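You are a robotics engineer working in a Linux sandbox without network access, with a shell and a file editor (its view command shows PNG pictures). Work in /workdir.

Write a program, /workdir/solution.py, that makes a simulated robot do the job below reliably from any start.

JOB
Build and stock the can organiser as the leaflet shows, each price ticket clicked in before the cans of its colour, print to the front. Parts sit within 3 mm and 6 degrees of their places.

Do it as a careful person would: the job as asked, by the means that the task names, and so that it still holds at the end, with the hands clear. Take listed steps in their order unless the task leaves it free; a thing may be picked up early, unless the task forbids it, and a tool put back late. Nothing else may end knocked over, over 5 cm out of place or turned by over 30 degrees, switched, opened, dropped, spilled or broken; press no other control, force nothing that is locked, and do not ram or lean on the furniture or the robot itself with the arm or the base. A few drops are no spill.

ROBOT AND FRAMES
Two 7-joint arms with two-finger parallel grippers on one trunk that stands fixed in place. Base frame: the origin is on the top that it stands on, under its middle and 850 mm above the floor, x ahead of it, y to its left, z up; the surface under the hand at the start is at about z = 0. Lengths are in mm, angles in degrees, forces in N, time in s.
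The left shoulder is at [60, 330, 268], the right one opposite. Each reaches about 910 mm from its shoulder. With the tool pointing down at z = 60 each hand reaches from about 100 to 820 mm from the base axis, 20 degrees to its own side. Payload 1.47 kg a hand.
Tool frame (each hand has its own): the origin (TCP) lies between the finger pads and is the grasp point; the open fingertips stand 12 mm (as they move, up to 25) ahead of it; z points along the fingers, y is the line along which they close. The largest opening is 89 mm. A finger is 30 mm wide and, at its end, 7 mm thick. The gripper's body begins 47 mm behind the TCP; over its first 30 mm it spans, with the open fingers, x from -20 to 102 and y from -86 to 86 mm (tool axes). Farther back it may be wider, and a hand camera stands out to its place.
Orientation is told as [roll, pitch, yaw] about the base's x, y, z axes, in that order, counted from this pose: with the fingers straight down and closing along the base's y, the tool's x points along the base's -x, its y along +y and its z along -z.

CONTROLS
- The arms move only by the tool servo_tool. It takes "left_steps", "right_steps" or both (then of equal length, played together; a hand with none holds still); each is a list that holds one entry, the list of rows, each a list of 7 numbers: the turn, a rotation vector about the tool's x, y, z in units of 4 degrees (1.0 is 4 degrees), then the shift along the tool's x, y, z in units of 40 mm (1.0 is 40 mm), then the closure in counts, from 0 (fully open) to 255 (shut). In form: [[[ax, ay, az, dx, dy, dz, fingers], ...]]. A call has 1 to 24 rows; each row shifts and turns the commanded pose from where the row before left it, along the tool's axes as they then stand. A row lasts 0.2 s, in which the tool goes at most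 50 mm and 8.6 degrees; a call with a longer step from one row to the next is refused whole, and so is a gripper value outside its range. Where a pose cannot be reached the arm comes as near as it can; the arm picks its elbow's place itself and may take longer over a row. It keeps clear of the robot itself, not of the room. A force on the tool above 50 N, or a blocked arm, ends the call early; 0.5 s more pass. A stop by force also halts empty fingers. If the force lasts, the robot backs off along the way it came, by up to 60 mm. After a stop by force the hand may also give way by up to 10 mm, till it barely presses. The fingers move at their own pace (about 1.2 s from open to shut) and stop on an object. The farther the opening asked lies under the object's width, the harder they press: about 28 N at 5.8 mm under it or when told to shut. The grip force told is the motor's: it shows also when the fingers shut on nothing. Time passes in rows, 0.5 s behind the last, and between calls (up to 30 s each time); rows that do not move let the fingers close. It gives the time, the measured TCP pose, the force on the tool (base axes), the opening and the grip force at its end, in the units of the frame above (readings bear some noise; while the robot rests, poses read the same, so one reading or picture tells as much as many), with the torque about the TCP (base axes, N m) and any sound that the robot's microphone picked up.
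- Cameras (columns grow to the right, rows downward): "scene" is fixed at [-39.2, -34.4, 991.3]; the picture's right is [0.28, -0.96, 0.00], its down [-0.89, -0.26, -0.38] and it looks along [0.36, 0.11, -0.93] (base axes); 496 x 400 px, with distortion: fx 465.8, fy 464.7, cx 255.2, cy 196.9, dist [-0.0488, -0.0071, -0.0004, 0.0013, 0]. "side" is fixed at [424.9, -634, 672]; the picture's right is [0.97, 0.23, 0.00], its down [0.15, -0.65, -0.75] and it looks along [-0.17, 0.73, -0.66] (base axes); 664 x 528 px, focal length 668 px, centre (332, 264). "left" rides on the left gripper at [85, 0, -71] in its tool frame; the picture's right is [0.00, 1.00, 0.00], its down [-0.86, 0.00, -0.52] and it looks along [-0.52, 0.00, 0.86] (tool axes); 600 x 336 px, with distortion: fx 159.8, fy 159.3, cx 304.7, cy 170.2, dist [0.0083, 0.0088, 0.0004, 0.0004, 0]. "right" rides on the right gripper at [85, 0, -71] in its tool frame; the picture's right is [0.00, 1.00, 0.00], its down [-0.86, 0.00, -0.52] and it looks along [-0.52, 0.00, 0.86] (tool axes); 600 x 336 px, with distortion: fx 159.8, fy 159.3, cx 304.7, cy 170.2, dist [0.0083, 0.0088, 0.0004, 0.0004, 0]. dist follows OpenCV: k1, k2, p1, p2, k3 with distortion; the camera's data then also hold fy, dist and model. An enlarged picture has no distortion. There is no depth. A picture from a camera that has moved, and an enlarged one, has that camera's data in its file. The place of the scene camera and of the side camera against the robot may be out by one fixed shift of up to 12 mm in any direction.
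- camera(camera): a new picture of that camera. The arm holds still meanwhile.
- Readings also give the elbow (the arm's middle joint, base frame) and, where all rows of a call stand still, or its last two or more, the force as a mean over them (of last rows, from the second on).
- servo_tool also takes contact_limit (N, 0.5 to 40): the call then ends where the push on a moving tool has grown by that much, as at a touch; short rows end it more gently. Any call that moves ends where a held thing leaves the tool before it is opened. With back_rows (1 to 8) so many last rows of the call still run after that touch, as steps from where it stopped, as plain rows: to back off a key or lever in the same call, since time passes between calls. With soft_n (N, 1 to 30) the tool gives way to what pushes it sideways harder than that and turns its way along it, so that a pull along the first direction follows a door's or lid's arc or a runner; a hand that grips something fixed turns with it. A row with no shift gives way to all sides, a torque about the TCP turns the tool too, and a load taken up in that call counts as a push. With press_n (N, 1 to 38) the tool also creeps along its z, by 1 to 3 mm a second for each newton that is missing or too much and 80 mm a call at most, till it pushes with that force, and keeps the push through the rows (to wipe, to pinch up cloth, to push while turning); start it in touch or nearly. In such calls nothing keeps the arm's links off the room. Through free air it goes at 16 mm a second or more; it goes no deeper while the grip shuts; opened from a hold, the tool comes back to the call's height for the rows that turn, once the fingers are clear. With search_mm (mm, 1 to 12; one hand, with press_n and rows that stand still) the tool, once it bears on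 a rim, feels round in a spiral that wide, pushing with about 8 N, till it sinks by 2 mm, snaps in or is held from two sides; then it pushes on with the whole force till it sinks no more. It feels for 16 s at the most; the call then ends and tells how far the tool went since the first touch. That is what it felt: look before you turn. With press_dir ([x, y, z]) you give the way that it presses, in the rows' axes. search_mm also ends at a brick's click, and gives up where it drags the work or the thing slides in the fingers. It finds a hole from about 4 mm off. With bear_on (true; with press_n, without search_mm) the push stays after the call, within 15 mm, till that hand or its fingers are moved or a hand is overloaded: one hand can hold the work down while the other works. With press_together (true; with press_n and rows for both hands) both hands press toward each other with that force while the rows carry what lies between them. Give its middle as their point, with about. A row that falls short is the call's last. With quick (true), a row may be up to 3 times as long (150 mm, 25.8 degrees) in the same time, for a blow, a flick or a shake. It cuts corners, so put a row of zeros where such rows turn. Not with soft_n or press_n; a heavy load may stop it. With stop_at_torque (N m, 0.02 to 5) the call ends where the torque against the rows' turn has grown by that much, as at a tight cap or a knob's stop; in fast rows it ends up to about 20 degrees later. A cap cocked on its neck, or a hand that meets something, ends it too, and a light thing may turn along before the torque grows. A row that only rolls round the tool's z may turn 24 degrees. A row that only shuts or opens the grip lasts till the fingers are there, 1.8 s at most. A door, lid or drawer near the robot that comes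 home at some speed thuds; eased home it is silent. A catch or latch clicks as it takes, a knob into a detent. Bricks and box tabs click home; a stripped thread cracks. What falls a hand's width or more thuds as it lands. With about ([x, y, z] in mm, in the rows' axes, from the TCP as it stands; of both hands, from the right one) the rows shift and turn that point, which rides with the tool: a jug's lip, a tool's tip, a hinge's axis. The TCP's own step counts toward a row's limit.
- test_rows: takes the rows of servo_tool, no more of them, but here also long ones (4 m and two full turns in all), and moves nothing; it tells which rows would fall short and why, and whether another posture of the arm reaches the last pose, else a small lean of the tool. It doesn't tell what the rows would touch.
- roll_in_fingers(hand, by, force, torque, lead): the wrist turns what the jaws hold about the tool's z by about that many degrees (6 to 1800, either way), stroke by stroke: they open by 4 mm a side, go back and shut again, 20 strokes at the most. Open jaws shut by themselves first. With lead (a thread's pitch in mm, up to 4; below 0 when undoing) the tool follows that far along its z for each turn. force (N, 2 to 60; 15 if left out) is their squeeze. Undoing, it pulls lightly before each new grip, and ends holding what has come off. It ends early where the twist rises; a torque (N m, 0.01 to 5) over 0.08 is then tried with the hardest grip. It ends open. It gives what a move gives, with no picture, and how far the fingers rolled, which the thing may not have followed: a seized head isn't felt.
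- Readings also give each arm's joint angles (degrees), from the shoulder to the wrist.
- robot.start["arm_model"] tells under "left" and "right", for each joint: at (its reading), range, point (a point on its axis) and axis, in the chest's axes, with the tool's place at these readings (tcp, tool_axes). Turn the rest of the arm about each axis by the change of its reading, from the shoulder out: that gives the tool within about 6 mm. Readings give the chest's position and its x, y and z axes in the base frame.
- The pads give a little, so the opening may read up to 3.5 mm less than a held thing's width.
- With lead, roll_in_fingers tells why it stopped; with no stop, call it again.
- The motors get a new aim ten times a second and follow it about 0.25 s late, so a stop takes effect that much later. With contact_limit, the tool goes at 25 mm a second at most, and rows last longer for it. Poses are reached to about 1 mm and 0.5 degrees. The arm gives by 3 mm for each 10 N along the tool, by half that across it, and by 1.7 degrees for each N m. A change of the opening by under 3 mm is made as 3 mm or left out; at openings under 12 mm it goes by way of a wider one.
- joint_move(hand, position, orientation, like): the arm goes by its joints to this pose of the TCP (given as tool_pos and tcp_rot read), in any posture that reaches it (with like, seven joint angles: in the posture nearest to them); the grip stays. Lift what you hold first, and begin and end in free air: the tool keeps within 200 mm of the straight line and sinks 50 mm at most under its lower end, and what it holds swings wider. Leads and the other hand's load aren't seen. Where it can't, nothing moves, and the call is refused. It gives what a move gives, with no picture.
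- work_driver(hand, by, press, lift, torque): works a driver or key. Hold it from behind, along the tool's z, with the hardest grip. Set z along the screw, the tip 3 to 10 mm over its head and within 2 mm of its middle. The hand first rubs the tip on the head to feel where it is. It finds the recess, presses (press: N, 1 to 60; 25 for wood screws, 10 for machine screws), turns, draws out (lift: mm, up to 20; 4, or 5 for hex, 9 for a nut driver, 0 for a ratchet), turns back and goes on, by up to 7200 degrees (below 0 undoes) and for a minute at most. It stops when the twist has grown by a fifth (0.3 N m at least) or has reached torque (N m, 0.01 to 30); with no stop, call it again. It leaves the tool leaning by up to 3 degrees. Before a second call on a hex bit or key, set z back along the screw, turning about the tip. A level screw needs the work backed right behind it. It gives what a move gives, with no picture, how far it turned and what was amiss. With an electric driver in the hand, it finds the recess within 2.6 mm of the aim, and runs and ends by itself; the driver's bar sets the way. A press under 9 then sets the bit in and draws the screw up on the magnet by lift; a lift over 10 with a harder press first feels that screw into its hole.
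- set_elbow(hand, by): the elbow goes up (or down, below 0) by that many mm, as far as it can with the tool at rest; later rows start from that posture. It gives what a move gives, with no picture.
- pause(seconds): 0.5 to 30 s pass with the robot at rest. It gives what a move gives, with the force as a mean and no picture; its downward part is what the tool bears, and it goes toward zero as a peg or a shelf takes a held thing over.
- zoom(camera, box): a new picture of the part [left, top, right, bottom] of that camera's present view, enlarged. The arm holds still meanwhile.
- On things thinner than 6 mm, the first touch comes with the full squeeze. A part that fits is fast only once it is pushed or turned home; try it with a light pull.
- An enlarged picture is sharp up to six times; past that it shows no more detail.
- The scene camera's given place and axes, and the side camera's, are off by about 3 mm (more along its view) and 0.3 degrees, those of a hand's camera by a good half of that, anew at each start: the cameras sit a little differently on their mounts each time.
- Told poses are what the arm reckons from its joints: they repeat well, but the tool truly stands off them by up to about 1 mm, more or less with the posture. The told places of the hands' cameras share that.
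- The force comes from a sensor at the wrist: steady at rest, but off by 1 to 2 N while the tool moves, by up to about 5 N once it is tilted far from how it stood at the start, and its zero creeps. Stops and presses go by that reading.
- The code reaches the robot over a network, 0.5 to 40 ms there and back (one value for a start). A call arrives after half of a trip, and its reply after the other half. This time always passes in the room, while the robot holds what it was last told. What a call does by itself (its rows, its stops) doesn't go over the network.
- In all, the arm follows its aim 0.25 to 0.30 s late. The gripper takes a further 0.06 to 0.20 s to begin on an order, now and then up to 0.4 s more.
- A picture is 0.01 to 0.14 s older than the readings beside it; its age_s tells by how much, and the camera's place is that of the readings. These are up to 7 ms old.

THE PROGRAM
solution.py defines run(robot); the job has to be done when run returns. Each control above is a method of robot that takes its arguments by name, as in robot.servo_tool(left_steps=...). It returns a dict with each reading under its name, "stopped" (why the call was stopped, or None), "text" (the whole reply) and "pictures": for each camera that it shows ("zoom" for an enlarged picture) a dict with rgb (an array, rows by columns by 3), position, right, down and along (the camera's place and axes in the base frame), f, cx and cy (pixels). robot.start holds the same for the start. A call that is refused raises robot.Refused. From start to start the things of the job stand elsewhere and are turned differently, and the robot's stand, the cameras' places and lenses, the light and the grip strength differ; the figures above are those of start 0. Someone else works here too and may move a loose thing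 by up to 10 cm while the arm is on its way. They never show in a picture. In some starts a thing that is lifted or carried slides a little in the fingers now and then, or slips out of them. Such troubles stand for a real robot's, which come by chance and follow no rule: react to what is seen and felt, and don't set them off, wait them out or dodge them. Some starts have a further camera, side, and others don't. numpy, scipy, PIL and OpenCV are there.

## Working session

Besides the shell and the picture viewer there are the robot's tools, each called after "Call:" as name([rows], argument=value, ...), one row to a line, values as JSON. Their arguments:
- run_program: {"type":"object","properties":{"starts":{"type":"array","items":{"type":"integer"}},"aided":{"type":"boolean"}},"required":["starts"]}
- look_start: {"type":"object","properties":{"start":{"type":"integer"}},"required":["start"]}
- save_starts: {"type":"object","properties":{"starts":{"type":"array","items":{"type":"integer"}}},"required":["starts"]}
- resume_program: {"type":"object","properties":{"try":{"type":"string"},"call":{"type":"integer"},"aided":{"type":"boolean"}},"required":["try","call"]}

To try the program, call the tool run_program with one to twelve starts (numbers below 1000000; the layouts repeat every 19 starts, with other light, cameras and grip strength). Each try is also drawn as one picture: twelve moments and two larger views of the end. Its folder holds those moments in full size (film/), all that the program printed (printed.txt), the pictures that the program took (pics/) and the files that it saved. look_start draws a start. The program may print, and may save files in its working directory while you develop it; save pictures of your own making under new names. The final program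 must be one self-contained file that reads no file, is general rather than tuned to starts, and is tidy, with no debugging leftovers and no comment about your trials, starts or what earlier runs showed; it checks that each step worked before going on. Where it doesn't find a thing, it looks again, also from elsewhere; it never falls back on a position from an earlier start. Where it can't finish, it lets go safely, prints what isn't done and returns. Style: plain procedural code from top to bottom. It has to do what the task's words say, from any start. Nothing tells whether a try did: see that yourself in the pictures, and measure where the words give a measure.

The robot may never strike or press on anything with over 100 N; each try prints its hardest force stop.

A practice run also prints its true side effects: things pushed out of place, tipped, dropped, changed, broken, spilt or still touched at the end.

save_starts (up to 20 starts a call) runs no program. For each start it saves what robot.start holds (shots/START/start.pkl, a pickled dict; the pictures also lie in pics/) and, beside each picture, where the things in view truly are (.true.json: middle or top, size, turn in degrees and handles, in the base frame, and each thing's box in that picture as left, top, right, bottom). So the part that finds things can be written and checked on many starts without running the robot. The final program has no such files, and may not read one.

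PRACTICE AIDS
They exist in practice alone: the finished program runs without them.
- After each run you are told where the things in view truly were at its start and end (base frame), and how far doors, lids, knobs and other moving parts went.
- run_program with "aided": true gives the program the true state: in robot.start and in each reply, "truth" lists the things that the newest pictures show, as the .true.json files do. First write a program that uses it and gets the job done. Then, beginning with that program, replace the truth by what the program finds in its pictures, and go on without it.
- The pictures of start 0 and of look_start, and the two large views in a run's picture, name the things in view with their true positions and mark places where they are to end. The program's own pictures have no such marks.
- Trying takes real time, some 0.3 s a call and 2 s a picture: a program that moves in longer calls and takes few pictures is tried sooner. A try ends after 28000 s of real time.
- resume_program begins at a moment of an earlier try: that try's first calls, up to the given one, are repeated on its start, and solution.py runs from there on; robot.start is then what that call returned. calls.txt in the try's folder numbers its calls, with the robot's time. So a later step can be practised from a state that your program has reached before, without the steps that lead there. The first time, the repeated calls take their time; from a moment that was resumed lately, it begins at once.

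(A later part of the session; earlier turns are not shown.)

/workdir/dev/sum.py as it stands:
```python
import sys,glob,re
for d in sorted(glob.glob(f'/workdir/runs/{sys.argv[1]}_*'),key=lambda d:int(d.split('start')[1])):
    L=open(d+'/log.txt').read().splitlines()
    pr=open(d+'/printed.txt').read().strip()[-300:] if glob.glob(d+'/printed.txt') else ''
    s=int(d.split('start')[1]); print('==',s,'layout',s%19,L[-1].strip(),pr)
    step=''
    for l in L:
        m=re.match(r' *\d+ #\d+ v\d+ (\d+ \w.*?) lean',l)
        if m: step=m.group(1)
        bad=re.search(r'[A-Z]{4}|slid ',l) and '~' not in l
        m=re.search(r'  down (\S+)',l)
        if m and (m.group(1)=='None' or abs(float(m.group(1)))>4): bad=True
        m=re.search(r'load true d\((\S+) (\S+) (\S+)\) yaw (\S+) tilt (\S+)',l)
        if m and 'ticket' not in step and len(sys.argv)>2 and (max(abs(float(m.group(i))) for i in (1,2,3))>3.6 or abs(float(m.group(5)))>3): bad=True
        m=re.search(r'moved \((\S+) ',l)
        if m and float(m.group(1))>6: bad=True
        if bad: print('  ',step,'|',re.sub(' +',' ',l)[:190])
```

Call:
run_program(starts=[100,101,102,103,104,105,106,107,108,109,110,111])

```text
start 100: the program ran to its end; ended at 714 s after 514 calls; force stops 0; side effects: none; picture: runs/028_start100/film.png
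truly, at the start (base frame, mm): organiser base middle [240.0, 96.0, 9.0], turned -84.0 degrees; lane divider middle [409.0, 444.0, 39.0], turned -3.0 degrees; lane divider middle [406.0, 388.0, 39.0], turned -3.0 degrees; lane divider middle [403.0, 332.0, 39.0], turned -3.0 degrees; lane divider middle [400.0, 276.0, 39.0], turned -3.0 degrees; low stop middle [259.0, 440.0, 31.0], turned -93.0 degrees; low stop middle [255.0, 368.0, 31.0], turned -93.0 degrees; low stop middle [251.0, 296.0, 31.0], turned -93.0 degrees; tall stop middle [304.0, 438.0, 49.0], turned -93.0 degrees; tall stop middle [300.0, 366.0, 49.0], turned -93.0 degrees; tall stop middle [296.0, 294.0, 49.0], turned -93.0 degrees; stout can middle [330.0, -229.0, 72.0], turned 0.0 degrees; stout can middle [430.0, -85.0, 72.0], turned -25.0 degrees; pale ale can middle [330.0, -85.0, 72.0], turned 25.0 degrees; pale ale can middle [430.0, -157.0, 72.0], turned 0.0 degrees; pilsner can middle [330.0, -157.0, 72.0], turned 50.0 degrees
truly, at the end (base frame, mm): organiser base middle [241.0, 96.0, 9.0], turned -84.0 degrees; lane divider middle [259.0, -2.0, 41.0], turned -174.0 degrees; lane divider middle [252.0, 64.0, 41.0], turned -174.0 degrees; lane divider middle [245.0, 129.0, 41.0], turned -174.0 degrees; lane divider middle [238.0, 195.0, 41.0], turned 6.0 degrees; low stop middle [194.0, 24.0, 33.0], turned -84.0 degrees; low stop middle [187.0, 90.0, 33.0], turned 96.0 degrees; low stop middle [180.0, 156.0, 33.0], turned -84.0 degrees; tall stop middle [302.0, 103.0, 51.0], turned -84.0 degrees; tall stop middle [309.0, 37.0, 51.0], turned -84.0 degrees; tall stop middle [295.0, 168.0, 51.0], turned -84.0 degrees; stout can middle [265.0, 165.0, 74.0], turned 7.0 degrees; stout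 can middle [211.0, 159.0, 74.0], turned 6.0 degrees; pale ale can middle [218.0, 93.0, 74.0], turned 7.0 degrees; pale ale can middle [273.0, 98.0, 74.0], turned 7.0 degrees; pilsner can middle [224.0, 27.0, 74.0], turned 81.0 degrees
The organiser is built and stocked.

start 101: the program ran to its end; ended at 652 s after 467 calls; force stops 0; side effects: none; picture: runs/028_start101/film.png
truly, at the start (base frame, mm): organiser base middle [330.0, 260.0, 9.0], turned -94.0 degrees; lane divider middle [416.0, 600.0, 39.0], turned -3.0 degrees; lane divider middle [413.0, 544.0, 39.0], turned -3.0 degrees; lane divider middle [410.0, 488.0, 39.0], turned -3.0 degrees; lane divider middle [407.0, 432.0, 39.0], turned -3.0 degrees; low stop middle [266.0, 596.0, 31.0], turned -93.0 degrees; low stop middle [262.0, 524.0, 31.0], turned -93.0 degrees; low stop middle [258.0, 452.0, 31.0], turned -93.0 degrees; tall stop middle [311.0, 594.0, 49.0], turned -93.0 degrees; tall stop middle [307.0, 522.0, 49.0], turned -93.0 degrees; tall stop middle [303.0, 450.0, 49.0], turned -93.0 degrees; stout can middle [329.0, -74.0, 72.0], turned 3.0 degrees; stout can middle [420.0, 75.0, 72.0], turned -22.0 degrees; pale ale can middle [320.0, 69.0, 72.0], turned 28.0 degrees; pale ale can middle [424.0, 4.0, 72.0], turned 3.0 degrees; pilsner can middle [324.0, -2.0, 72.0], turned 53.0 degrees
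truly, at the end (base frame, mm): organiser base middle [330.0, 260.0, 9.0], turned -94.0 degrees; lane divider middle [331.0, 160.0, 41.0], turned -4.0 degrees; lane divider middle [336.0, 226.0, 41.0], turned 176.0 degrees; lane divider middle [340.0, 292.0, 41.0], turned -4.0 degrees; lane divider middle [345.0, 358.0, 41.0], turned -4.0 degrees; low stop middle [271.0, 198.0, 33.0], turned -94.0 degrees; low stop middle [276.0, 264.0, 33.0], turned -94.0 degrees; low stop middle [281.0, 330.0, 33.0], turned -94.0 degrees; tall stop middle [392.0, 255.0, 51.0], turned -94.0 degrees; tall stop middle [387.0, 189.0, 51.0], turned -94.0 degrees; tall stop middle [397.0, 321.0, 51.0], turned -94.0 degrees; stout can middle [366.0, 323.0, 74.0], turned -6.0 degrees; stout can middle [311.0, 327.0, 74.0], turned -3.0 degrees; pale ale can middle [307.0, 261.0, 74.0], turned -2.0 degrees; pale ale can middle [361.0, 257.0, 74.0], turned -4.0 degrees; pilsner can middle [301.0, 195.0, 74.0], turned -179.0 degrees
The organiser is built and stocked.

start 102: the program ran to its end; ended at 642 s after 469 calls; force stops 0; side effects: none; picture: runs/028_start102/film.png
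truly, at the start (base frame, mm): organiser base middle [316.0, 103.0, 9.0], turned -87.0 degrees; lane divider middle [358.0, 447.0, 39.0], turned 2.0 degrees; lane divider middle [360.0, 391.0, 39.0], turned 2.0 degrees; lane divider middle [362.0, 335.0, 39.0], turned 2.0 degrees; lane divider middle [365.0, 279.0, 39.0], turned 2.0 degrees; low stop middle [208.0, 429.0, 31.0], turned -88.0 degrees; low stop middle [211.0, 357.0, 31.0], turned -88.0 degrees; low stop middle [214.0, 285.0, 31.0], turned -88.0 degrees; tall stop middle [253.0, 431.0, 49.0], turned -88.0 degrees; tall stop middle [256.0, 359.0, 49.0], turned -88.0 degrees; tall stop middle [259.0, 287.0, 49.0], turned -88.0 degrees; stout can middle [280.0, -229.0, 72.0], turned 0.0 degrees; stout can middle [370.0, -77.0, 72.0], turned 81.0 degrees; pale ale can middle [272.0, -69.0, 72.0], turned -31.0 degrees; pale ale can middle [380.0, -157.0, 72.0], turned 0.0 degrees; pilsner can middle [280.0, -157.0, 72.0], turned 50.0 degrees
truly, at the end (base frame, mm): organiser base middle [316.0, 103.0, 9.0], turned -87.0 degrees; lane divider middle [329.0, 4.0, 41.0], turned 3.0 degrees; lane divider middle [326.0, 70.0, 41.0], turned 3.0 degrees; lane divider middle [322.0, 136.0, 41.0], turned -177.0 degrees; lane divider middle [319.0, 202.0, 41.0], turned 3.0 degrees; low stop middle [265.0, 35.0, 33.0], turned 93.0 degrees; low stop middle [262.0, 100.0, 33.0], turned -87.0 degrees; low stop middle [259.0, 166.0, 33.0], turned -87.0 degrees; tall stop middle [378.0, 105.0, 51.0], turned -87.0 degrees; tall stop middle [381.0, 40.0, 51.0], turned -87.0 degrees; tall stop middle [374.0, 172.0, 51.0], turned -87.0 degrees; stout can middle [345.0, 170.0, 74.0], turned 5.0 degrees; stout can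 middle [289.0, 167.0, 74.0], turned -176.0 degrees; pale ale can middle [292.0, 101.0, 74.0], turned 5.0 degrees; pale ale can middle [348.0, 105.0, 74.0], turned 3.0 degrees; pilsner can middle [295.0, 36.0, 74.0], turned 2.0 degrees
The organiser is built and stocked.

start 103: the program ran to its end; ended at 729 s after 543 calls; force stops 0; side effects: none; picture: runs/028_start103/film.png
truly, at the start (base frame, mm): organiser base middle [256.0, 259.0, 9.0], turned -87.0 degrees; lane divider middle [355.0, 591.0, 39.0], turned 0.0 degrees; lane divider middle [355.0, 535.0, 39.0], turned 0.0 degrees; lane divider middle [355.0, 479.0, 39.0], turned 0.0 degrees; lane divider middle [355.0, 423.0, 39.0], turned 0.0 degrees; low stop middle [205.0, 579.0, 31.0], turned -90.0 degrees; low stop middle [205.0, 507.0, 31.0], turned -90.0 degrees; low stop middle [205.0, 435.0, 31.0], turned -90.0 degrees; tall stop middle [250.0, 579.0, 49.0], turned -90.0 degrees; tall stop middle [250.0, 507.0, 49.0], turned -90.0 degrees; tall stop middle [250.0, 435.0, 49.0], turned -90.0 degrees; stout can middle [280.0, -79.0, 72.0], turned 0.0 degrees; stout can middle [380.0, 65.0, 72.0], turned -25.0 degrees; pale ale can middle [267.0, 82.0, 72.0], turned -157.0 degrees; pale ale can middle [380.0, -7.0, 72.0], turned 0.0 degrees; pilsner can middle [280.0, -7.0, 72.0], turned 50.0 degrees
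truly, at the end (base frame, mm): organiser base middle [341.0, 262.0, 9.0], turned -91.0 degrees; lane divider middle [346.0, 163.0, 41.0], turned -2.0 degrees; lane divider middle [348.0, 228.0, 41.0], turned 179.0 degrees; lane divider middle [349.0, 294.0, 41.0], turned 179.0 degrees; lane divider middle [351.0, 360.0, 41.0], turned -1.0 degrees; low stop middle [286.0, 197.0, 33.0], turned -91.0 degrees; low stop middle [287.0, 263.0, 33.0], turned 89.0 degrees; low stop middle [289.0, 329.0, 33.0], turned -91.0 degrees; tall stop middle [403.0, 260.0, 51.0], turned -91.0 degrees; tall stop middle [402.0, 194.0, 51.0], turned -92.0 degrees; tall stop middle [405.0, 326.0, 51.0], turned -90.0 degrees; stout can middle [375.0, 327.0, 74.0], turned 0.0 degrees; stout can middle [319.0, 329.0, 74.0], turned -2.0 degrees; pale ale can middle [318.0, 262.0, 74.0], turned 179.0 degrees; pale ale can middle [373.0, 260.0, 74.0], turned -1.0 degrees; pilsner can middle [316.0, 196.0, 74.0], turned -2.0 degrees
The organiser is built and stocked.

start 104: the simulator could not run this start; take another

start 105: the program ran to its end; ended at 651 s after 468 calls; force stops 0; side effects: none; picture: runs/028_start105/film.png
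truly, at the start (base frame, mm): organiser base middle [292.0, 208.0, 9.0], turned -93.0 degrees; lane divider middle [355.0, 541.0, 39.0], turned 0.0 degrees; lane divider middle [355.0, 485.0, 39.0], turned 0.0 degrees; lane divider middle [355.0, 429.0, 39.0], turned 0.0 degrees; lane divider middle [355.0, 373.0, 39.0], turned 0.0 degrees; low stop middle [205.0, 529.0, 31.0], turned -90.0 degrees; low stop middle [205.0, 457.0, 31.0], turned -90.0 degrees; low stop middle [205.0, 385.0, 31.0], turned -90.0 degrees; tall stop middle [250.0, 529.0, 49.0], turned -90.0 degrees; tall stop middle [250.0, 457.0, 49.0], turned -90.0 degrees; tall stop middle [250.0, 385.0, 49.0], turned -90.0 degrees; stout can middle [292.0, -123.0, 72.0], turned 2.0 degrees; stout can middle [387.0, 25.0, 72.0], turned -23.0 degrees; pale ale can middle [287.0, 21.0, 72.0], turned 27.0 degrees; pale ale can middle [389.0, -47.0, 72.0], turned 2.0 degrees; pilsner can middle [290.0, -51.0, 72.0], turned 52.0 degrees
truly, at the end (base frame, mm): organiser base middle [317.0, 208.0, 9.0], turned -93.0 degrees; lane divider middle [320.0, 109.0, 41.0], turned 177.0 degrees; lane divider middle [323.0, 175.0, 41.0], turned 177.0 degrees; lane divider middle [326.0, 241.0, 41.0], turned 178.0 degrees; lane divider middle [329.0, 307.0, 41.0], turned -2.0 degrees; low stop middle [260.0, 144.0, 33.0], turned -93.0 degrees; low stop middle [263.0, 210.0, 33.0], turned 87.0 degrees; low stop middle [266.0, 276.0, 33.0], turned 87.0 degrees; tall stop middle [379.0, 205.0, 51.0], turned -93.0 degrees; tall stop middle [376.0, 139.0, 51.0], turned -93.0 degrees; tall stop middle [382.0, 271.0, 51.0], turned -93.0 degrees; stout can middle [352.0, 272.0, 74.0], turned -1.0 degrees; stout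 can middle [297.0, 275.0, 74.0], turned 4.0 degrees; pale ale can middle [293.0, 208.0, 74.0], turned -1.0 degrees; pale ale can middle [349.0, 206.0, 74.0], turned -1.0 degrees; pilsner can middle [292.0, 143.0, 74.0], turned 71.0 degrees
The organiser is built and stocked.

start 106: the program ran to its end; ended at 666 s after 480 calls; force stops 0; side effects: none; picture: runs/028_start106/film.png
truly, at the start (base frame, mm): organiser base middle [326.0, 107.0, 9.0], turned -93.0 degrees; lane divider middle [390.0, 439.0, 39.0], turned -1.0 degrees; lane divider middle [389.0, 383.0, 39.0], turned -1.0 degrees; lane divider middle [388.0, 327.0, 39.0], turned -1.0 degrees; lane divider middle [386.0, 271.0, 39.0], turned -1.0 degrees; low stop middle [240.0, 431.0, 31.0], turned -91.0 degrees; low stop middle [238.0, 359.0, 31.0], turned -91.0 degrees; low stop middle [237.0, 287.0, 31.0], turned -91.0 degrees; tall stop middle [285.0, 430.0, 49.0], turned -91.0 degrees; tall stop middle [283.0, 358.0, 49.0], turned -91.0 degrees; tall stop middle [282.0, 286.0, 49.0], turned -91.0 degrees; stout can middle [330.0, -226.0, 72.0], turned -1.0 degrees; stout can middle [434.0, -85.0, 72.0], turned -26.0 degrees; pale ale can middle [334.0, -82.0, 72.0], turned 24.0 degrees; pale ale can middle [432.0, -157.0, 72.0], turned -1.0 degrees; pilsner can middle [332.0, -154.0, 72.0], turned 49.0 degrees
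truly, at the end (base frame, mm): organiser base middle [326.0, 107.0, 9.0], turned -93.0 degrees; lane divider middle [328.0, 7.0, 41.0], turned 177.0 degrees; lane divider middle [333.0, 73.0, 41.0], turned 177.0 degrees; lane divider middle [337.0, 139.0, 41.0], turned 177.0 degrees; lane divider middle [341.0, 205.0, 41.0], turned -3.0 degrees; low stop middle [269.0, 44.0, 33.0], turned 87.0 degrees; low stop middle [272.0, 110.0, 33.0], turned -94.0 degrees; low stop middle [276.0, 176.0, 33.0], turned -94.0 degrees; tall stop middle [388.0, 103.0, 51.0], turned -93.0 degrees; tall stop middle [384.0, 37.0, 51.0], turned -93.0 degrees; tall stop middle [393.0, 169.0, 51.0], turned -93.0 degrees; stout can middle [362.0, 170.0, 74.0], turned -2.0 degrees; stout can middle [308.0, 174.0, 74.0], turned -3.0 degrees; pale ale can middle [303.0, 107.0, 74.0], turned -2.0 degrees; pale ale can middle [358.0, 104.0, 74.0], turned -3.0 degrees; pilsner can middle [299.0, 42.0, 74.0], turned -2.0 degrees
The organiser is built and stocked.

start 107: the program ran to its end; ended at 464 s after 310 calls; force stops 0; side effects: none; picture: runs/028_start107/film.png
truly, at the start (base frame, mm): organiser base middle [322.0, 221.0, 9.0], turned 3.0 degrees; lane divider middle [349.0, 548.0, 39.0], turned 0.0 degrees; lane divider middle [349.0, 492.0, 39.0], turned 0.0 degrees; lane divider middle [349.0, 436.0, 39.0], turned 0.0 degrees; lane divider middle [349.0, 380.0, 39.0], turned 0.0 degrees; low stop middle [199.0, 536.0, 31.0], turned -90.0 degrees; low stop middle [199.0, 464.0, 31.0], turned -90.0 degrees; low stop middle [199.0, 392.0, 31.0], turned -90.0 degrees; tall stop middle [244.0, 536.0, 49.0], turned -90.0 degrees; tall stop middle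 [244.0, 464.0, 49.0], turned -90.0 degrees; tall stop middle [244.0, 392.0, 49.0], turned -90.0 degrees; stout can middle [280.0, -129.0, 72.0], turned 0.0 degrees; stout can middle [373.0, 30.0, 72.0], turned -72.0 degrees; pale ale can middle [280.0, 15.0, 72.0], turned 25.0 degrees; pale ale can middle [380.0, -57.0, 72.0], turned 0.0 degrees; pilsner can middle [280.0, -57.0, 72.0], turned 50.0 degrees
truly, at the end (base frame, mm): organiser base middle [322.0, 221.0, 9.0], turned 3.0 degrees; lane divider middle [355.0, 136.0, 51.0], turned 91.0 degrees; lane divider middle [349.0, 492.0, 39.0], turned 0.0 degrees; lane divider middle [349.0, 436.0, 39.0], turned 0.0 degrees; lane divider middle [349.0, 380.0, 39.0], turned 0.0 degrees; low stop middle [391.0, 171.0, 33.0], turned -177.0 degrees; low stop middle [325.0, 167.0, 33.0], turned -177.0 degrees; low stop middle [259.0, 163.0, 33.0], turned -177.0 degrees; tall stop middle [318.0, 283.0, 51.0], turned -177.0 degrees; tall stop middle [384.0, 287.0, 51.0], turned -177.0 degrees; tall stop middle [253.0, 279.0, 51.0], turned -177.0 degrees; stout can middle [280.0, -129.0, 72.0], turned 0.0 degrees; stout can middle [376.0, 28.0, 72.0], turned -75.0 degrees; pale ale can middle [280.0, 15.0, 72.0], turned 25.0 degrees; pale ale can middle [380.0, -57.0, 72.0], turned 0.0 degrees; pilsner can middle [280.0, -57.0, 72.0], turned 50.0 degrees
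Stopped: the divider does not go into its place
Not in place: white divider, white divider, white divider, white divider, orange can, blue can, black can, orange can, blue can, black can, blue ticket, orange ticket, black ticket

start 108: the program ran to its end; ended at 718 s after 531 calls; force stops 0; side effects: none; picture: runs/028_start108/film.png
truly, at the start (base frame, mm): organiser base middle [254.0, 233.0, 9.0], turned 8.0 degrees; lane divider middle [355.0, 591.0, 39.0], turned 0.0 degrees; lane divider middle [355.0, 535.0, 39.0], turned 0.0 degrees; lane divider middle [355.0, 479.0, 39.0], turned 0.0 degrees; lane divider middle [355.0, 423.0, 39.0], turned 0.0 degrees; low stop middle [205.0, 579.0, 31.0], turned -90.0 degrees; low stop middle [205.0, 507.0, 31.0], turned -90.0 degrees; low stop middle [205.0, 435.0, 31.0], turned -90.0 degrees; tall stop middle [250.0, 579.0, 49.0], turned -90.0 degrees; tall stop middle [250.0, 507.0, 49.0], turned -90.0 degrees; tall stop middle [250.0, 435.0, 49.0], turned -90.0 degrees; stout can middle [280.0, -79.0, 72.0], turned 0.0 degrees; stout can middle [380.0, 65.0, 72.0], turned -25.0 degrees; pale ale can middle [280.0, 65.0, 72.0], turned 25.0 degrees; pale ale can middle [380.0, -7.0, 72.0], turned 0.0 degrees; pilsner can middle [280.0, -7.0, 72.0], turned 50.0 degrees
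truly, at the end (base frame, mm): organiser base middle [254.0, 233.0, 9.0], turned 8.0 degrees; lane divider middle [351.0, 254.0, 41.0], turned -82.0 degrees; lane divider middle [286.0, 245.0, 41.0], turned -82.0 degrees; lane divider middle [220.0, 237.0, 41.0], turned -82.0 degrees; lane divider middle [155.0, 227.0, 41.0], turned 98.0 degrees; low stop middle [327.0, 188.0, 33.0], turned -172.0 degrees; low stop middle [261.0, 179.0, 33.0], turned -172.0 degrees; low stop middle [196.0, 171.0, 33.0], turned -172.0 degrees; tall stop middle [246.0, 295.0, 51.0], turned -172.0 degrees; tall stop middle [311.0, 303.0, 51.0], turned -172.0 degrees; tall stop middle [181.0, 286.0, 51.0], turned -173.0 degrees; stout can middle [184.0, 255.0, 74.0], turned -86.0 degrees; stout can middle [192.0, 199.0, 74.0], turned -80.0 degrees; pale ale can middle [258.0, 209.0, 74.0], turned 94.0 degrees; pale ale can middle [251.0, 263.0, 74.0], turned 96.0 degrees; pilsner can middle [323.0, 218.0, 74.0], turned 107.0 degrees
The organiser is built and stocked.

start 109: the program ran to its end; ended at 676 s after 475 calls; force stops 0; side effects: none; picture: runs/028_start109/film.png
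truly, at the start (base frame, mm): organiser base middle [334.0, 101.0, 9.0], turned -91.0 degrees; lane divider middle [355.0, 441.0, 39.0], turned 0.0 degrees; lane divider middle [355.0, 385.0, 39.0], turned 0.0 degrees; lane divider middle [355.0, 329.0, 39.0], turned 0.0 degrees; lane divider middle [355.0, 273.0, 39.0], turned 0.0 degrees; low stop middle [205.0, 429.0, 31.0], turned -90.0 degrees; low stop middle [205.0, 357.0, 31.0], turned -90.0 degrees; low stop middle [205.0, 285.0, 31.0], turned -90.0 degrees; tall stop middle [250.0, 429.0, 49.0], turned -90.0 degrees; tall stop middle [250.0, 357.0, 49.0], turned -90.0 degrees; tall stop middle [250.0, 285.0, 49.0], turned -90.0 degrees; stout can middle [280.0, -229.0, 72.0], turned 0.0 degrees; stout can middle [397.0, -86.0, 72.0], turned -103.0 degrees; pale ale can middle [290.0, -68.0, 72.0], turned -82.0 degrees; pale ale can middle [380.0, -157.0, 72.0], turned 0.0 degrees; pilsner can middle [280.0, -157.0, 72.0], turned 50.0 degrees
truly, at the end (base frame, mm): organiser base middle [334.0, 101.0, 9.0], turned -91.0 degrees; lane divider middle [341.0, 2.0, 41.0], turned -1.0 degrees; lane divider middle [342.0, 68.0, 41.0], turned 180.0 degrees; lane divider middle [343.0, 134.0, 41.0], turned 180.0 degrees; lane divider middle [343.0, 200.0, 41.0], turned 0.0 degrees; low stop middle [279.0, 36.0, 33.0], turned 90.0 degrees; low stop middle [280.0, 102.0, 33.0], turned -91.0 degrees; low stop middle [281.0, 168.0, 33.0], turned -91.0 degrees; tall stop middle [396.0, 101.0, 51.0], turned -91.0 degrees; tall stop middle [396.0, 35.0, 51.0], turned -90.0 degrees; tall stop middle [397.0, 167.0, 51.0], turned -90.0 degrees; stout can middle [367.0, 167.0, 74.0], turned -2.0 degrees; stout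 can middle [312.0, 167.0, 74.0], turned 178.0 degrees; pale ale can middle [310.0, 101.0, 74.0], turned 2.0 degrees; pale ale can middle [367.0, 101.0, 74.0], turned 3.0 degrees; pilsner can middle [310.0, 35.0, 74.0], turned 179.0 degrees
The organiser is built and stocked.

start 110: the program ran to its end; ended at 661 s after 487 calls; force stops 0; side effects: none; picture: runs/028_start110/film.png
truly, at the start (base frame, mm): organiser base middle [357.0, 263.0, 9.0], turned -91.0 degrees; lane divider middle [396.0, 597.0, 39.0], turned 1.0 degrees; lane divider middle [397.0, 541.0, 39.0], turned 1.0 degrees; lane divider middle [399.0, 485.0, 39.0], turned 1.0 degrees; lane divider middle [400.0, 429.0, 39.0], turned 1.0 degrees; low stop middle [246.0, 582.0, 31.0], turned -89.0 degrees; low stop middle [248.0, 510.0, 31.0], turned -89.0 degrees; low stop middle [250.0, 438.0, 31.0], turned -89.0 degrees; tall stop middle [291.0, 583.0, 49.0], turned -89.0 degrees; tall stop middle [293.0, 511.0, 49.0], turned -89.0 degrees; tall stop middle [295.0, 439.0, 49.0], turned -89.0 degrees; stout can middle [324.0, -71.0, 72.0], turned -5.0 degrees; stout can middle [435.0, 64.0, 72.0], turned -30.0 degrees; pale ale can middle [335.0, 72.0, 72.0], turned 20.0 degrees; pale ale can middle [429.0, -7.0, 72.0], turned -5.0 degrees; pilsner can middle [330.0, 1.0, 72.0], turned 45.0 degrees
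truly, at the end (base frame, mm): organiser base middle [357.0, 263.0, 9.0], turned -91.0 degrees; lane divider middle [363.0, 164.0, 41.0], turned -2.0 degrees; lane divider middle [364.0, 229.0, 41.0], turned -1.0 degrees; lane divider middle [366.0, 296.0, 41.0], turned -2.0 degrees; lane divider middle [367.0, 362.0, 41.0], turned -1.0 degrees; low stop middle [301.0, 198.0, 33.0], turned -91.0 degrees; low stop middle [303.0, 264.0, 33.0], turned -91.0 degrees; low stop middle [304.0, 330.0, 33.0], turned -91.0 degrees; tall stop middle [419.0, 261.0, 51.0], turned -91.0 degrees; tall stop middle [417.0, 195.0, 51.0], turned -91.0 degrees; tall stop middle [420.0, 327.0, 51.0], turned -91.0 degrees; stout can middle [391.0, 327.0, 74.0], turned 0.0 degrees; stout can middle [335.0, 329.0, 74.0], turned -1.0 degrees; pale ale can middle [334.0, 263.0, 74.0], turned -1.0 degrees; pale ale can middle [389.0, 262.0, 74.0], turned -1.0 degrees; pilsner can middle [333.0, 197.0, 74.0], turned -2.0 degrees
The organiser is built and stocked.

start 111: the program ran to its end; ended at 622 s after 449 calls; force stops 0; side effects: none; picture: runs/028_start111/film.png
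truly, at the start (base frame, mm): organiser base middle [265.0, 246.0, 9.0], turned -2.0 degrees; lane divider middle [355.0, 591.0, 39.0], turned 0.0 degrees; lane divider middle [355.0, 535.0, 39.0], turned 0.0 degrees; lane divider middle [355.0, 479.0, 39.0], turned 0.0 degrees; lane divider middle [355.0, 423.0, 39.0], turned 0.0 degrees; low stop middle [205.0, 579.0, 31.0], turned -90.0 degrees; low stop middle [205.0, 507.0, 31.0], turned -90.0 degrees; low stop middle [205.0, 435.0, 31.0], turned -90.0 degrees; tall stop middle [250.0, 579.0, 49.0], turned -90.0 degrees; tall stop middle [250.0, 507.0, 49.0], turned -90.0 degrees; tall stop middle [250.0, 435.0, 49.0], turned -90.0 degrees; stout can middle [280.0, -79.0, 72.0], turned 0.0 degrees; stout can middle [380.0, 65.0, 72.0], turned -25.0 degrees; pale ale can middle [280.0, 65.0, 72.0], turned 25.0 degrees; pale ale can middle [380.0, -7.0, 72.0], turned 0.0 degrees; pilsner can middle [280.0, -7.0, 72.0], turned 50.0 degrees
truly, at the end (base frame, mm): organiser base middle [265.0, 246.0, 9.0], turned -2.0 degrees; lane divider middle [364.0, 250.0, 41.0], turned -91.0 degrees; lane divider middle [298.0, 253.0, 41.0], turned -91.0 degrees; lane divider middle [166.0, 257.0, 41.0], turned 89.0 degrees; lane divider middle [232.0, 255.0, 41.0], turned 88.0 degrees; low stop middle [330.0, 189.0, 33.0], turned 178.0 degrees; low stop middle [264.0, 191.0, 33.0], turned 179.0 degrees; low stop middle [198.0, 193.0, 33.0], turned 178.0 degrees; tall stop middle [267.0, 307.0, 51.0], turned 178.0 degrees; tall stop middle [333.0, 305.0, 51.0], turned 179.0 degrees; tall stop middle [201.0, 310.0, 51.0], turned 179.0 degrees; stout can middle [199.0, 279.0, 74.0], turned -90.0 degrees; stout can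 middle [380.0, 65.0, 72.0], turned -25.0 degrees; pale ale can middle [265.0, 221.0, 74.0], turned 89.0 degrees; pale ale can middle [267.0, 277.0, 74.0], turned 90.0 degrees; pilsner can middle [280.0, -7.0, 72.0], turned 50.0 degrees
Stopped: no hand can bring a blue can to its place
Not in place: blue can, black can, blue ticket, orange ticket, black ticket
```

```bash
cd /workdir && python3 dev/sum.py 028 | cut -c1-250; echo; grep -v '~' runs/028_start107/log.txt | sed -n '/^.* 6 divider/,$p' | cut -c1-220 | head -90
```

```text
== 100 layout 5 714 #514 v88 end 1392.0 The organiser is built and stocked.
   10 can orange left |  366 #279 v54 STOP servo_tool stopped in row 6 (left hand): the held thing left the tool; the commanded pose is now the measured one
   10 can orange left |  366 #279 v54 SLIPPED OUT ()
   11 can blue left |  426 #315 v59 down 8.3 (-0.10 0.20 -1.3) ()
   11 can blue left |  430 #319 v60 RIGHTING
   18 ticket black right |  687 #494 v85 SUSPECT 12
   18 ticket black right |  692 #497 v86 RIGHTING
== 101 layout 6 652 #467 v82 end 1299.6 The organiser is built and stocked.
   12 can black left |  427 #315 v58 down 5.4 (0.10 -0.10 -2.2) ()
   18 ticket black left |  623 #446 v79 SUSPECT 11
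   18 ticket black left |  630 #449 v80 RIGHTING
== 102 layout 7 642 #469 v86 end 1276.8 The organiser is built and stocked.
   18 ticket black left |  633 #464 v85 SUSPECT 15
   18 ticket black left |  637 #467 v86 SUSPECT 13
== 103 layout 8 729 #543 v100 end 1497.5 The organiser is built and stocked.
   4 low stop green left |  220 #173 v39 slid (68.0 -0.40 -0.10) (-16.5 0.00 8.6)
   9 divider white left |  365 #280 v57 slid (25.8 -1.6 -0.10) (-13.8 0.00 9.0)
   9 divider white left |  371 #286 v58 ~ base <340.7 261.6 18.0|-1.5> moved (6.1 3.6) 0.64
   9 divider white left |  382 #294 v61 SUSPECT 1
   9 divider white left |  386 #297 v62 RIGHTING
   9 divider white left |  398 #308 v64 SUSPECT 0
   9 divider white left |  402 #311 v65 RIGHTING
   11 can blue left |  477 #364 v73 RIGHTING
   12 can black left |  528 #401 v78 RIGHTING
   18 ticket black left |  722 #541 v100 SUSPECT 12
== 105 layout 10 651 #468 v83 end 1303.2 The organiser is built and stocked.
   9 divider white left |  335 #250 v48 slid (26.9 0.10 -0.30) (-9.6 -0.10 3.8)
   15 can black left |  538 #386 v70 RIGHTING
== 106 layout 11 666 #480 v83 end 1350.1 The organiser is built and stocked.
   1 tall stop red left |  102 #90 v24 RIGHTING
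   6 divider white left |  260 #205 v40 down 20.7 0 (-0.40 -0.20 0.00) ()
   9 divider white left |  345 #260 v48 STOP servo_tool stopped in row 5 (left hand): the held thing left the tool; the commanded pose is now the measured one
   9 divider white left |  345 #260 v48 SLIPPED OUT ()
   18 ticket black left |  640 #463 v79 down 4.8 0 (0.30 -0.80 -2.4) (snap)
   18 ticket black left |  656 #475 v82 SUSPECT 15
== 107 layout 12 464 #310 v43 end 1061.1 Stopped: the divider does not go into its place
Not in place: white divider, white divider, white divider, white divider, orange can, blue can, black can, orange can, blue can, black can, blue ticket, orange ticket, black ticket
   6 divider white left |  246 #192 v43 NO DELIVERY None
   6 divider white left |  267 #204 v43 HANDED OVER True
   6 divider white left |  273 #206 v43 NO DELIVERY None
   6 divider white left |  293 #217 v43 HANDED OVER True
   6 divider white left |  296 #219 v43 NO DELIVERY None
   6 divider white left |  312 #229 v43 HANDED OVER True
   6 divider white left |  317 #231 v43 NO DELIVERY None
   6 divider white left |  335 #241 v43 HANDED OVER True
   6 divider white left |  338 #243 v43 NO DELIVERY None
   6 divider white left |  354 #253 v43 HANDED OVER True
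   6 divider white left |  360 #255 v43 NO DELIVERY None
   6 divider white left |  377 #265 v43 HANDED OVER True
   6 divider white left |  380 #267 v43 NO DELIVERY None
   6 divider white left |  396 #277 v43 HANDED OVER True
   6 divider white left |  401 #279 v43 NO DELIVERY None
   6 divider white left |  418 #289 v43 HANDED OVER True
   6 divider white left |  422 #291 v43 NO DELIVERY None
   6 divider white left |  438 #301 v43 HANDED OVER True
== 108 layout 13 718 #531 v98 end 1482.1 The organiser is built and stocked.
   6 divider white left |  236 #192 v42 down 5.2 0 (-0.20 0.20 1.8) ()
   9 divider white left |  315 #252 v51 down 16.5 0 (0.00 0.20 0.70) ()
   12 can black left |  433 #327 v62 down 5.0 (-0.20 -0.30 -0.40) ()
   12 can black left |  437 #331 v63 RIGHTING
   14 can blue left |  502 #376 v69 STOP joint_move stopped (left hand): the held thing left the tool; the commanded pose is now the measured one
   14 can blue left |  502 #376 v69 HEARD thud
   14 can blue left |  512 #382 v70 down -12.1 (-0.10 0.10 0.70) ()
   14 can blue left |  513 #383 v70 SLIPPED OUT ()
   14 can blue left |  513 #383 v70 LOST can blue <279.7 -7.1 16.0|51.0> (323.4 217.4 153.5) ()
   18 ticket black left |  686 #511 v95 SUSPECT 11
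   18 ticket black left |  693 #514 v96 RIGHTING
== 109 layout 14 676 #475 v85 end 1330.9 The organiser is built and stocked.
   10 can orange left |  394 #283 v56 down 5.6 (0.20 0.20 -1.6) ()
   10 can orange left |  398 #287 v57 RIGHTING
== 110 layout 15 661 #487 v86 end 1304.1 The organiser is built and stocked.
   0 tall stop red left |  84 #71 v20 RIGHTING
   1 tall stop red left |  119 #98 v24 down 6.5 0 (-0.20 0.00 0.90) ()
   11 can blue left |  393 #299 v57 RIGHTING
   18 ticket black left |  628 #463 v82 SUSPECT 12
   18 ticket black left |  634 #466 v83 SUSPECT 11
   18 ticket black left |  637 #469 v84 RIGHTING
== 111 layout 16 622 #449 v83 end 1261.5 Stopped: no hand can bring a blue can to its place
Not in place: blue can, black can, blue ticket, orange ticket, black ticket
   3 low stop green left |  167 #138 v33 down 10.9 0 (0.30 -0.20 0.40) ()
   8 divider white left |  292 #234 v47 STOP servo_tool stopped in row 5 (left hand): the held thing left the tool; the commanded pose is now the measured one
   8 divider white left |  292 #234 v47 SLIPPED OUT ()
   8 divider white left |  295 #238 v48 LOST divider white <354.8 478.7 16.0|0.1> None ()
   9 divider white left |  365 #283 v57 NO DELIVERY None
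   9 divider white left |  390 #295 v57 HANDED OVER True
   9 divider white left |  401 #303 v58 down 17.4 0 (-0.90 0.10 0.10) ()
   13 can orange left |  543 #396 v71 STOP servo_tool stopped in row 7 (left hand): the held thing left the tool; the commanded pose is now the measured one
   13 can orange left |  553 #402 v72 down -12.5 (0.70 -0.80 0.00) ()
   13 can orange left |  555 #403 v72 SLIPPED OUT ()
   13 can orange left |  555 #403 v72 LOST can orange <279.7 64.7 16.0|25.0> (264.1 221.2 152.6) ()

 227 #182 v42 6 divider white left lean (fallen 0.00 0 4 27.5 80) cost 12.1 None
 239 #188 v43   seen <349.4 548.9 16.0|-0.5> 1.0 (0.13 0.18) 0.17 
 246 #192 v43 NO DELIVERY None
 246 #192 v43   hand-over options 64 (63.3 63.3 63.3)
 246 #192 v43   meeting 0.84 <426.4 -2.5 439.0|1.8> (-1.1 -8.4 -5.7 135.7 91.4 103.5 117.0) (11.7 -31.6 -6.3 141.3 80.5 76.6 -44.8)
 262 #201 v43   taker None (-0.01 0.51 0.23) 
 267 #204 v43 HANDED OVER True
 273 #206 v43 NO DELIVERY None
 273 #206 v43   hand-over options 104 (63.3 63.3 67.0)
 273 #206 v43   meeting 0.47 <357.2 103.4 372.1|78.6> (-19.7 -15.9 -1.2 120.0 53.1 110.3 58.0) (49.4 -22.4 -1.4 116.2 11.7 61.4 -33.2)
 288 #214 v43   taker None (-0.01 0.04 0.58) 
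 293 #217 v43 HANDED OVER True
 296 #219 v43 NO DELIVERY None
 296 #219 v43   hand-over options 100 (63.3 63.3 63.3)
 296 #219 v43   meeting 0.47 <357.2 103.4 372.1|78.6> (-19.7 -15.9 -1.2 120.0 53.1 110.3 58.0) (49.4 -22.4 -1.4 116.2 11.7 61.4 -33.2)
 307 #226 v43   taker None (0.19 -0.27 -0.03) 
 312 #229 v43 HANDED OVER True
 317 #231 v43 NO DELIVERY None
 317 #231 v43   hand-over options 104 (63.3 63.3 67.0)
 317 #231 v43   meeting 0.47 <357.2 103.4 372.1|78.6> (-19.7 -15.9 -1.2 120.0 53.1 110.3 58.0) (49.4 -22.4 -1.4 116.2 11.7 61.4 -33.2)
 330 #238 v43   taker None (-0.07 -0.18 0.22) 
 335 #241 v43 HANDED OVER True
 338 #243 v43 NO DELIVERY None
 338 #243 v43   hand-over options 100 (63.3 63.3 63.3)
 338 #243 v43   meeting 0.47 <357.2 103.4 372.1|78.6> (-19.7 -15.9 -1.2 120.0 53.1 110.3 58.0) (49.4 -22.4 -1.4 116.2 11.7 61.4 -33.2)
 350 #250 v43   taker None (0.47 -0.15 -0.78) 
 354 #253 v43 HANDED OVER True
 360 #255 v43 NO DELIVERY None
 360 #255 v43   hand-over options 104 (63.3 63.3 67.0)
 360 #255 v43   meeting 0.47 <357.2 103.4 372.1|78.6> (-19.7 -15.9 -1.2 120.0 53.1 110.3 58.0) (49.4 -22.4 -1.4 116.2 11.7 61.4 -33.2)
 372 #262 v43   taker None (0.05 0.02 0.67) 
 377 #265 v43 HANDED OVER True
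 380 #267 v43 NO DELIVERY None
 380 #267 v43   hand-over options 100 (63.3 63.3 63.3)
 380 #267 v43   meeting 0.47 <357.2 103.4 372.1|78.6> (-19.7 -15.9 -1.2 120.0 53.1 110.3 58.0) (49.4 -22.4 -1.4 116.2 11.7 61.4 -33.2)
 391 #274 v43   taker None (0.21 -0.06 0.31) 
 396 #277 v43 HANDED OVER True
 401 #279 v43 NO DELIVERY None
 401 #279 v43   hand-over options 104 (63.3 63.3 67.0)
 401 #279 v43   meeting 0.47 <357.2 103.4 372.1|78.6> (-19.7 -15.9 -1.2 120.0 53.1 110.3 58.0) (49.4 -22.4 -1.4 116.2 11.7 61.4 -33.2)
 414 #286 v43   taker None (0.36 0.22 0.31) 
 418 #289 v43 HANDED OVER True
 422 #291 v43 NO DELIVERY None
 422 #291 v43   hand-over options 100 (63.3 63.3 63.3)
 422 #291 v43   meeting 0.47 <357.2 103.4 372.1|78.6> (-19.7 -15.9 -1.2 120.0 53.1 110.3 58.0) (49.4 -22.4 -1.4 116.2 11.7 61.4 -33.2)
 433 #298 v43   taker None (0.31 -0.24 -0.87) 
 438 #301 v43 HANDED OVER True
 464 #310 v43 end 1061.1
```

```bash
cd /workdir && grep -v '~' runs/028_start111/log.txt | sed -n '/^.* 6 divider/,$p' | cut -c1-220 | head -120
```

```text
 228 #185 v40 6 divider white left lean 0 cost 3.7 None
 235 #191 v41   seen <354.6 590.7 16.0|0.1> 1.0 (0.21 0.07) 0.02 
 246 #199 v42   load 
 250 #201 v42   down 0.00 0 (0.40 -0.40 -0.30) ()
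 254 #205 v43   seen <364.2 250.3 18.0|-91.4> 1.0 (0.31 0.17) 0.08 
 254 #205 v43   check <-0.2 -0.2 0.0|-179.9> 0.28 0.08
 254 #205 v43 7 divider white left lean 0 cost 5.9 None
 260 #210 v44   seen <354.7 534.6 16.0|0.1> 1.0 (0.20 0.12) 0.11 
 271 #218 v45   load 
 276 #220 v45   down -0.10 0 (-1.1 -1.1 2.7) ()
 280 #225 v46   seen <298.3 252.5 18.0|-91.4> 1.0 (0.11 0.20) 0.07 
 280 #225 v46   check <0.0 0.1 0.0|-179.8> 0.14 0.07
 280 #225 v46 8 divider white left lean 15 cost 11.1 None
 285 #230 v47   seen <354.8 478.7 16.0|0.1> 1.0 (0.18 0.17) 0.17 
 292 #234 v47 STOP servo_tool stopped in row 5 (left hand): the held thing left the tool; the commanded pose is now the measured one
 292 #234 v47 SLIPPED OUT ()
 292 #234 v47 8 divider white left lean 15 cost 9.6 None
 295 #238 v48   seen None 0.26 False False 
 295 #238 v48 LOST divider white <354.8 478.7 16.0|0.1> None ()
 300 #241 v49   carrier (0.95 0.02) 1.0
 314 #253 v53 spotted divider white <368.9 479.9 19.1|-0.4> 0.80 tilt 91.1  (0.80 0.80 0.80 0.80 0.79 0.78 0.49 0.45 0.24 0.22 0.19 0.15 0.15 0.14 0.14 0.79 0.79 0.79 0.79 0.23)
 314 #253 v53 8 divider white left lean 15 cost 11.4 None
 329 #257 v54   seen <354.8 422.3 16.0|0.1> 0.94 (0.10 0.10) 0.10 
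 342 #265 v55   load 
 346 #267 v55   down 0.10 0 (0.10 -0.50 2.3) ()
 350 #272 v56   seen <232.3 254.7 18.0|88.5> 1.0 (0.27 0.15) 0.07 
 350 #272 v56   check <0.3 -0.1 0.0|0.1> 0.26 0.07
 350 #272 v56 9 divider white left lean (fallen 0.00 1 55 25.4 6) cost 21.1 None
 356 #277 v57   seen <369.0 480.0 18.5|-0.4> 0.97 (0.67 0.16) 91.0 
 361 #279 v57   reached -2.3 (-0.20 -1.2 1.9)
 365 #283 v57 NO DELIVERY None
 365 #283 v57   hand-over options 68 (20.8 23.5 24.4)
 365 #283 v57   no meeting 0.57
 365 #283 v57   no meeting 0.64
 365 #283 v57   meeting 0.56 <330.0 -21.1 368.8|44.1> (49.4 -23.2 6.1 108.9 -5.6 71.9 -80.6) (1.0 -21.7 -10.7 130.1 59.6 104.6 -40.4)
 386 #292 v57   taker None (-0.42 -0.43 -0.28) 
 390 #295 v57 HANDED OVER True
 398 #301 v58   load 
 401 #303 v58   down 17.4 0 (-0.90 0.10 0.10) ()
 404 #305 v58   caught False (-0.60 5.2 0.40) (-0.50 -2.8 1.1)
 409 #307 v58    pressed {'press_n': 12, 'search_mm': 4} (166.1 206.0 78.2) (-0.50 0.40 0.80) ()
 412 #311 v59   seen <167.0 256.8 18.0|88.8> 1.0 (0.36 0.37) 0.13 
 412 #311 v59   check <0.0 0.4 0.0|0.3> 0.29 0.13
 412 #311 v59    slide 0 13.7
 428 #320 v60 inspect 0.88 (0.17 0.59 0.54 3.5 0.89 0.20 0.04 0.35 0.35 0.21)
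 434 #323 v61 inspect 0.88 (0.12 0.21 0.25 1.6 0.54 0.09 0.37 0.36 0.05 0.10)
 434 #323 v61 10 can orange left lean 0 cost 4.5 None
 441 #328 v62   seen <379.4 -6.6 16.0|-1.0> 0.52 (1.6 3.0) 0.00 
 454 #337 v63   load 
 461 #340 v63   down -0.00 (0.70 -0.40 -2.2) ()
 465 #344 v64   seen <266.1 276.2 18.0|90.0> 0.53 (0.41 1.5) 0.00 
 465 #344 v64   check <-0.4 -0.1 0.0|1.5> 0.41 0.00
 465 #344 v64 11 can blue left lean 0 cost 6.2 None
 472 #349 v65   seen <380.0 -78.8 16.0|25.0> 0.49 (1.2 2.0) 0.00 
 485 #358 v66   load 
 493 #361 v66   down 0.30 (0.50 -0.40 -1.9) ()
 497 #365 v67   seen <332.2 274.0 18.0|88.0> 0.46 (0.76 0.49) 0.00 
 497 #365 v67   check <-0.7 -0.3 0.0|-0.5> 0.76 0.00
 497 #365 v67 12 can black left lean -15 cost 7.9 None
 504 #370 v68   seen <280.0 -78.7 16.0|-1.0> 0.43 (0.82 3.0) 0.00 
 517 #379 v69   load 
 525 #382 v69   down -0.20 (0.80 -1.0 -0.90) ()
 529 #386 v70   seen <199.1 279.0 18.0|-90.0> 0.52 (0.73 1.5) 0.00 
 529 #386 v70   check <0.2 0.7 0.0|-178.5> 0.73 0.00
 529 #386 v70 13 can orange left lean 0 cost 6.5 None
 534 #391 v71   seen <279.7 64.7 16.0|25.0> 0.56 (0.72 3.0) 0.00 
 543 #396 v71 STOP servo_tool stopped in row 7 (left hand): the held thing left the tool; the commanded pose is now the measured one
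 545 #399 v72   load 
 553 #402 v72   down -12.5 (0.70 -0.80 0.00) ()
 555 #403 v72 SLIPPED OUT ()
 555 #403 v72 LOST can orange <279.7 64.7 16.0|25.0> (264.1 221.2 152.6) ()
 585 #428 v80 13 can orange left lean 0 cost 7.4 None
 590 #432 v81   seen <278.9 65.3 16.0|23.0> 0.56 (2.0 23.0) 0.00 
 601 #440 v82   load 
 609 #443 v82   down -0.10 (0.90 -0.80 -2.1) ()
 613 #447 v83   seen <265.2 220.9 18.0|89.0> 0.45 (1.1 0.54) 0.00 
 613 #447 v83   check <-0.7 -0.8 0.0|0.5> 1.1 0.00
 622 #449 v83 end 1261.5
```

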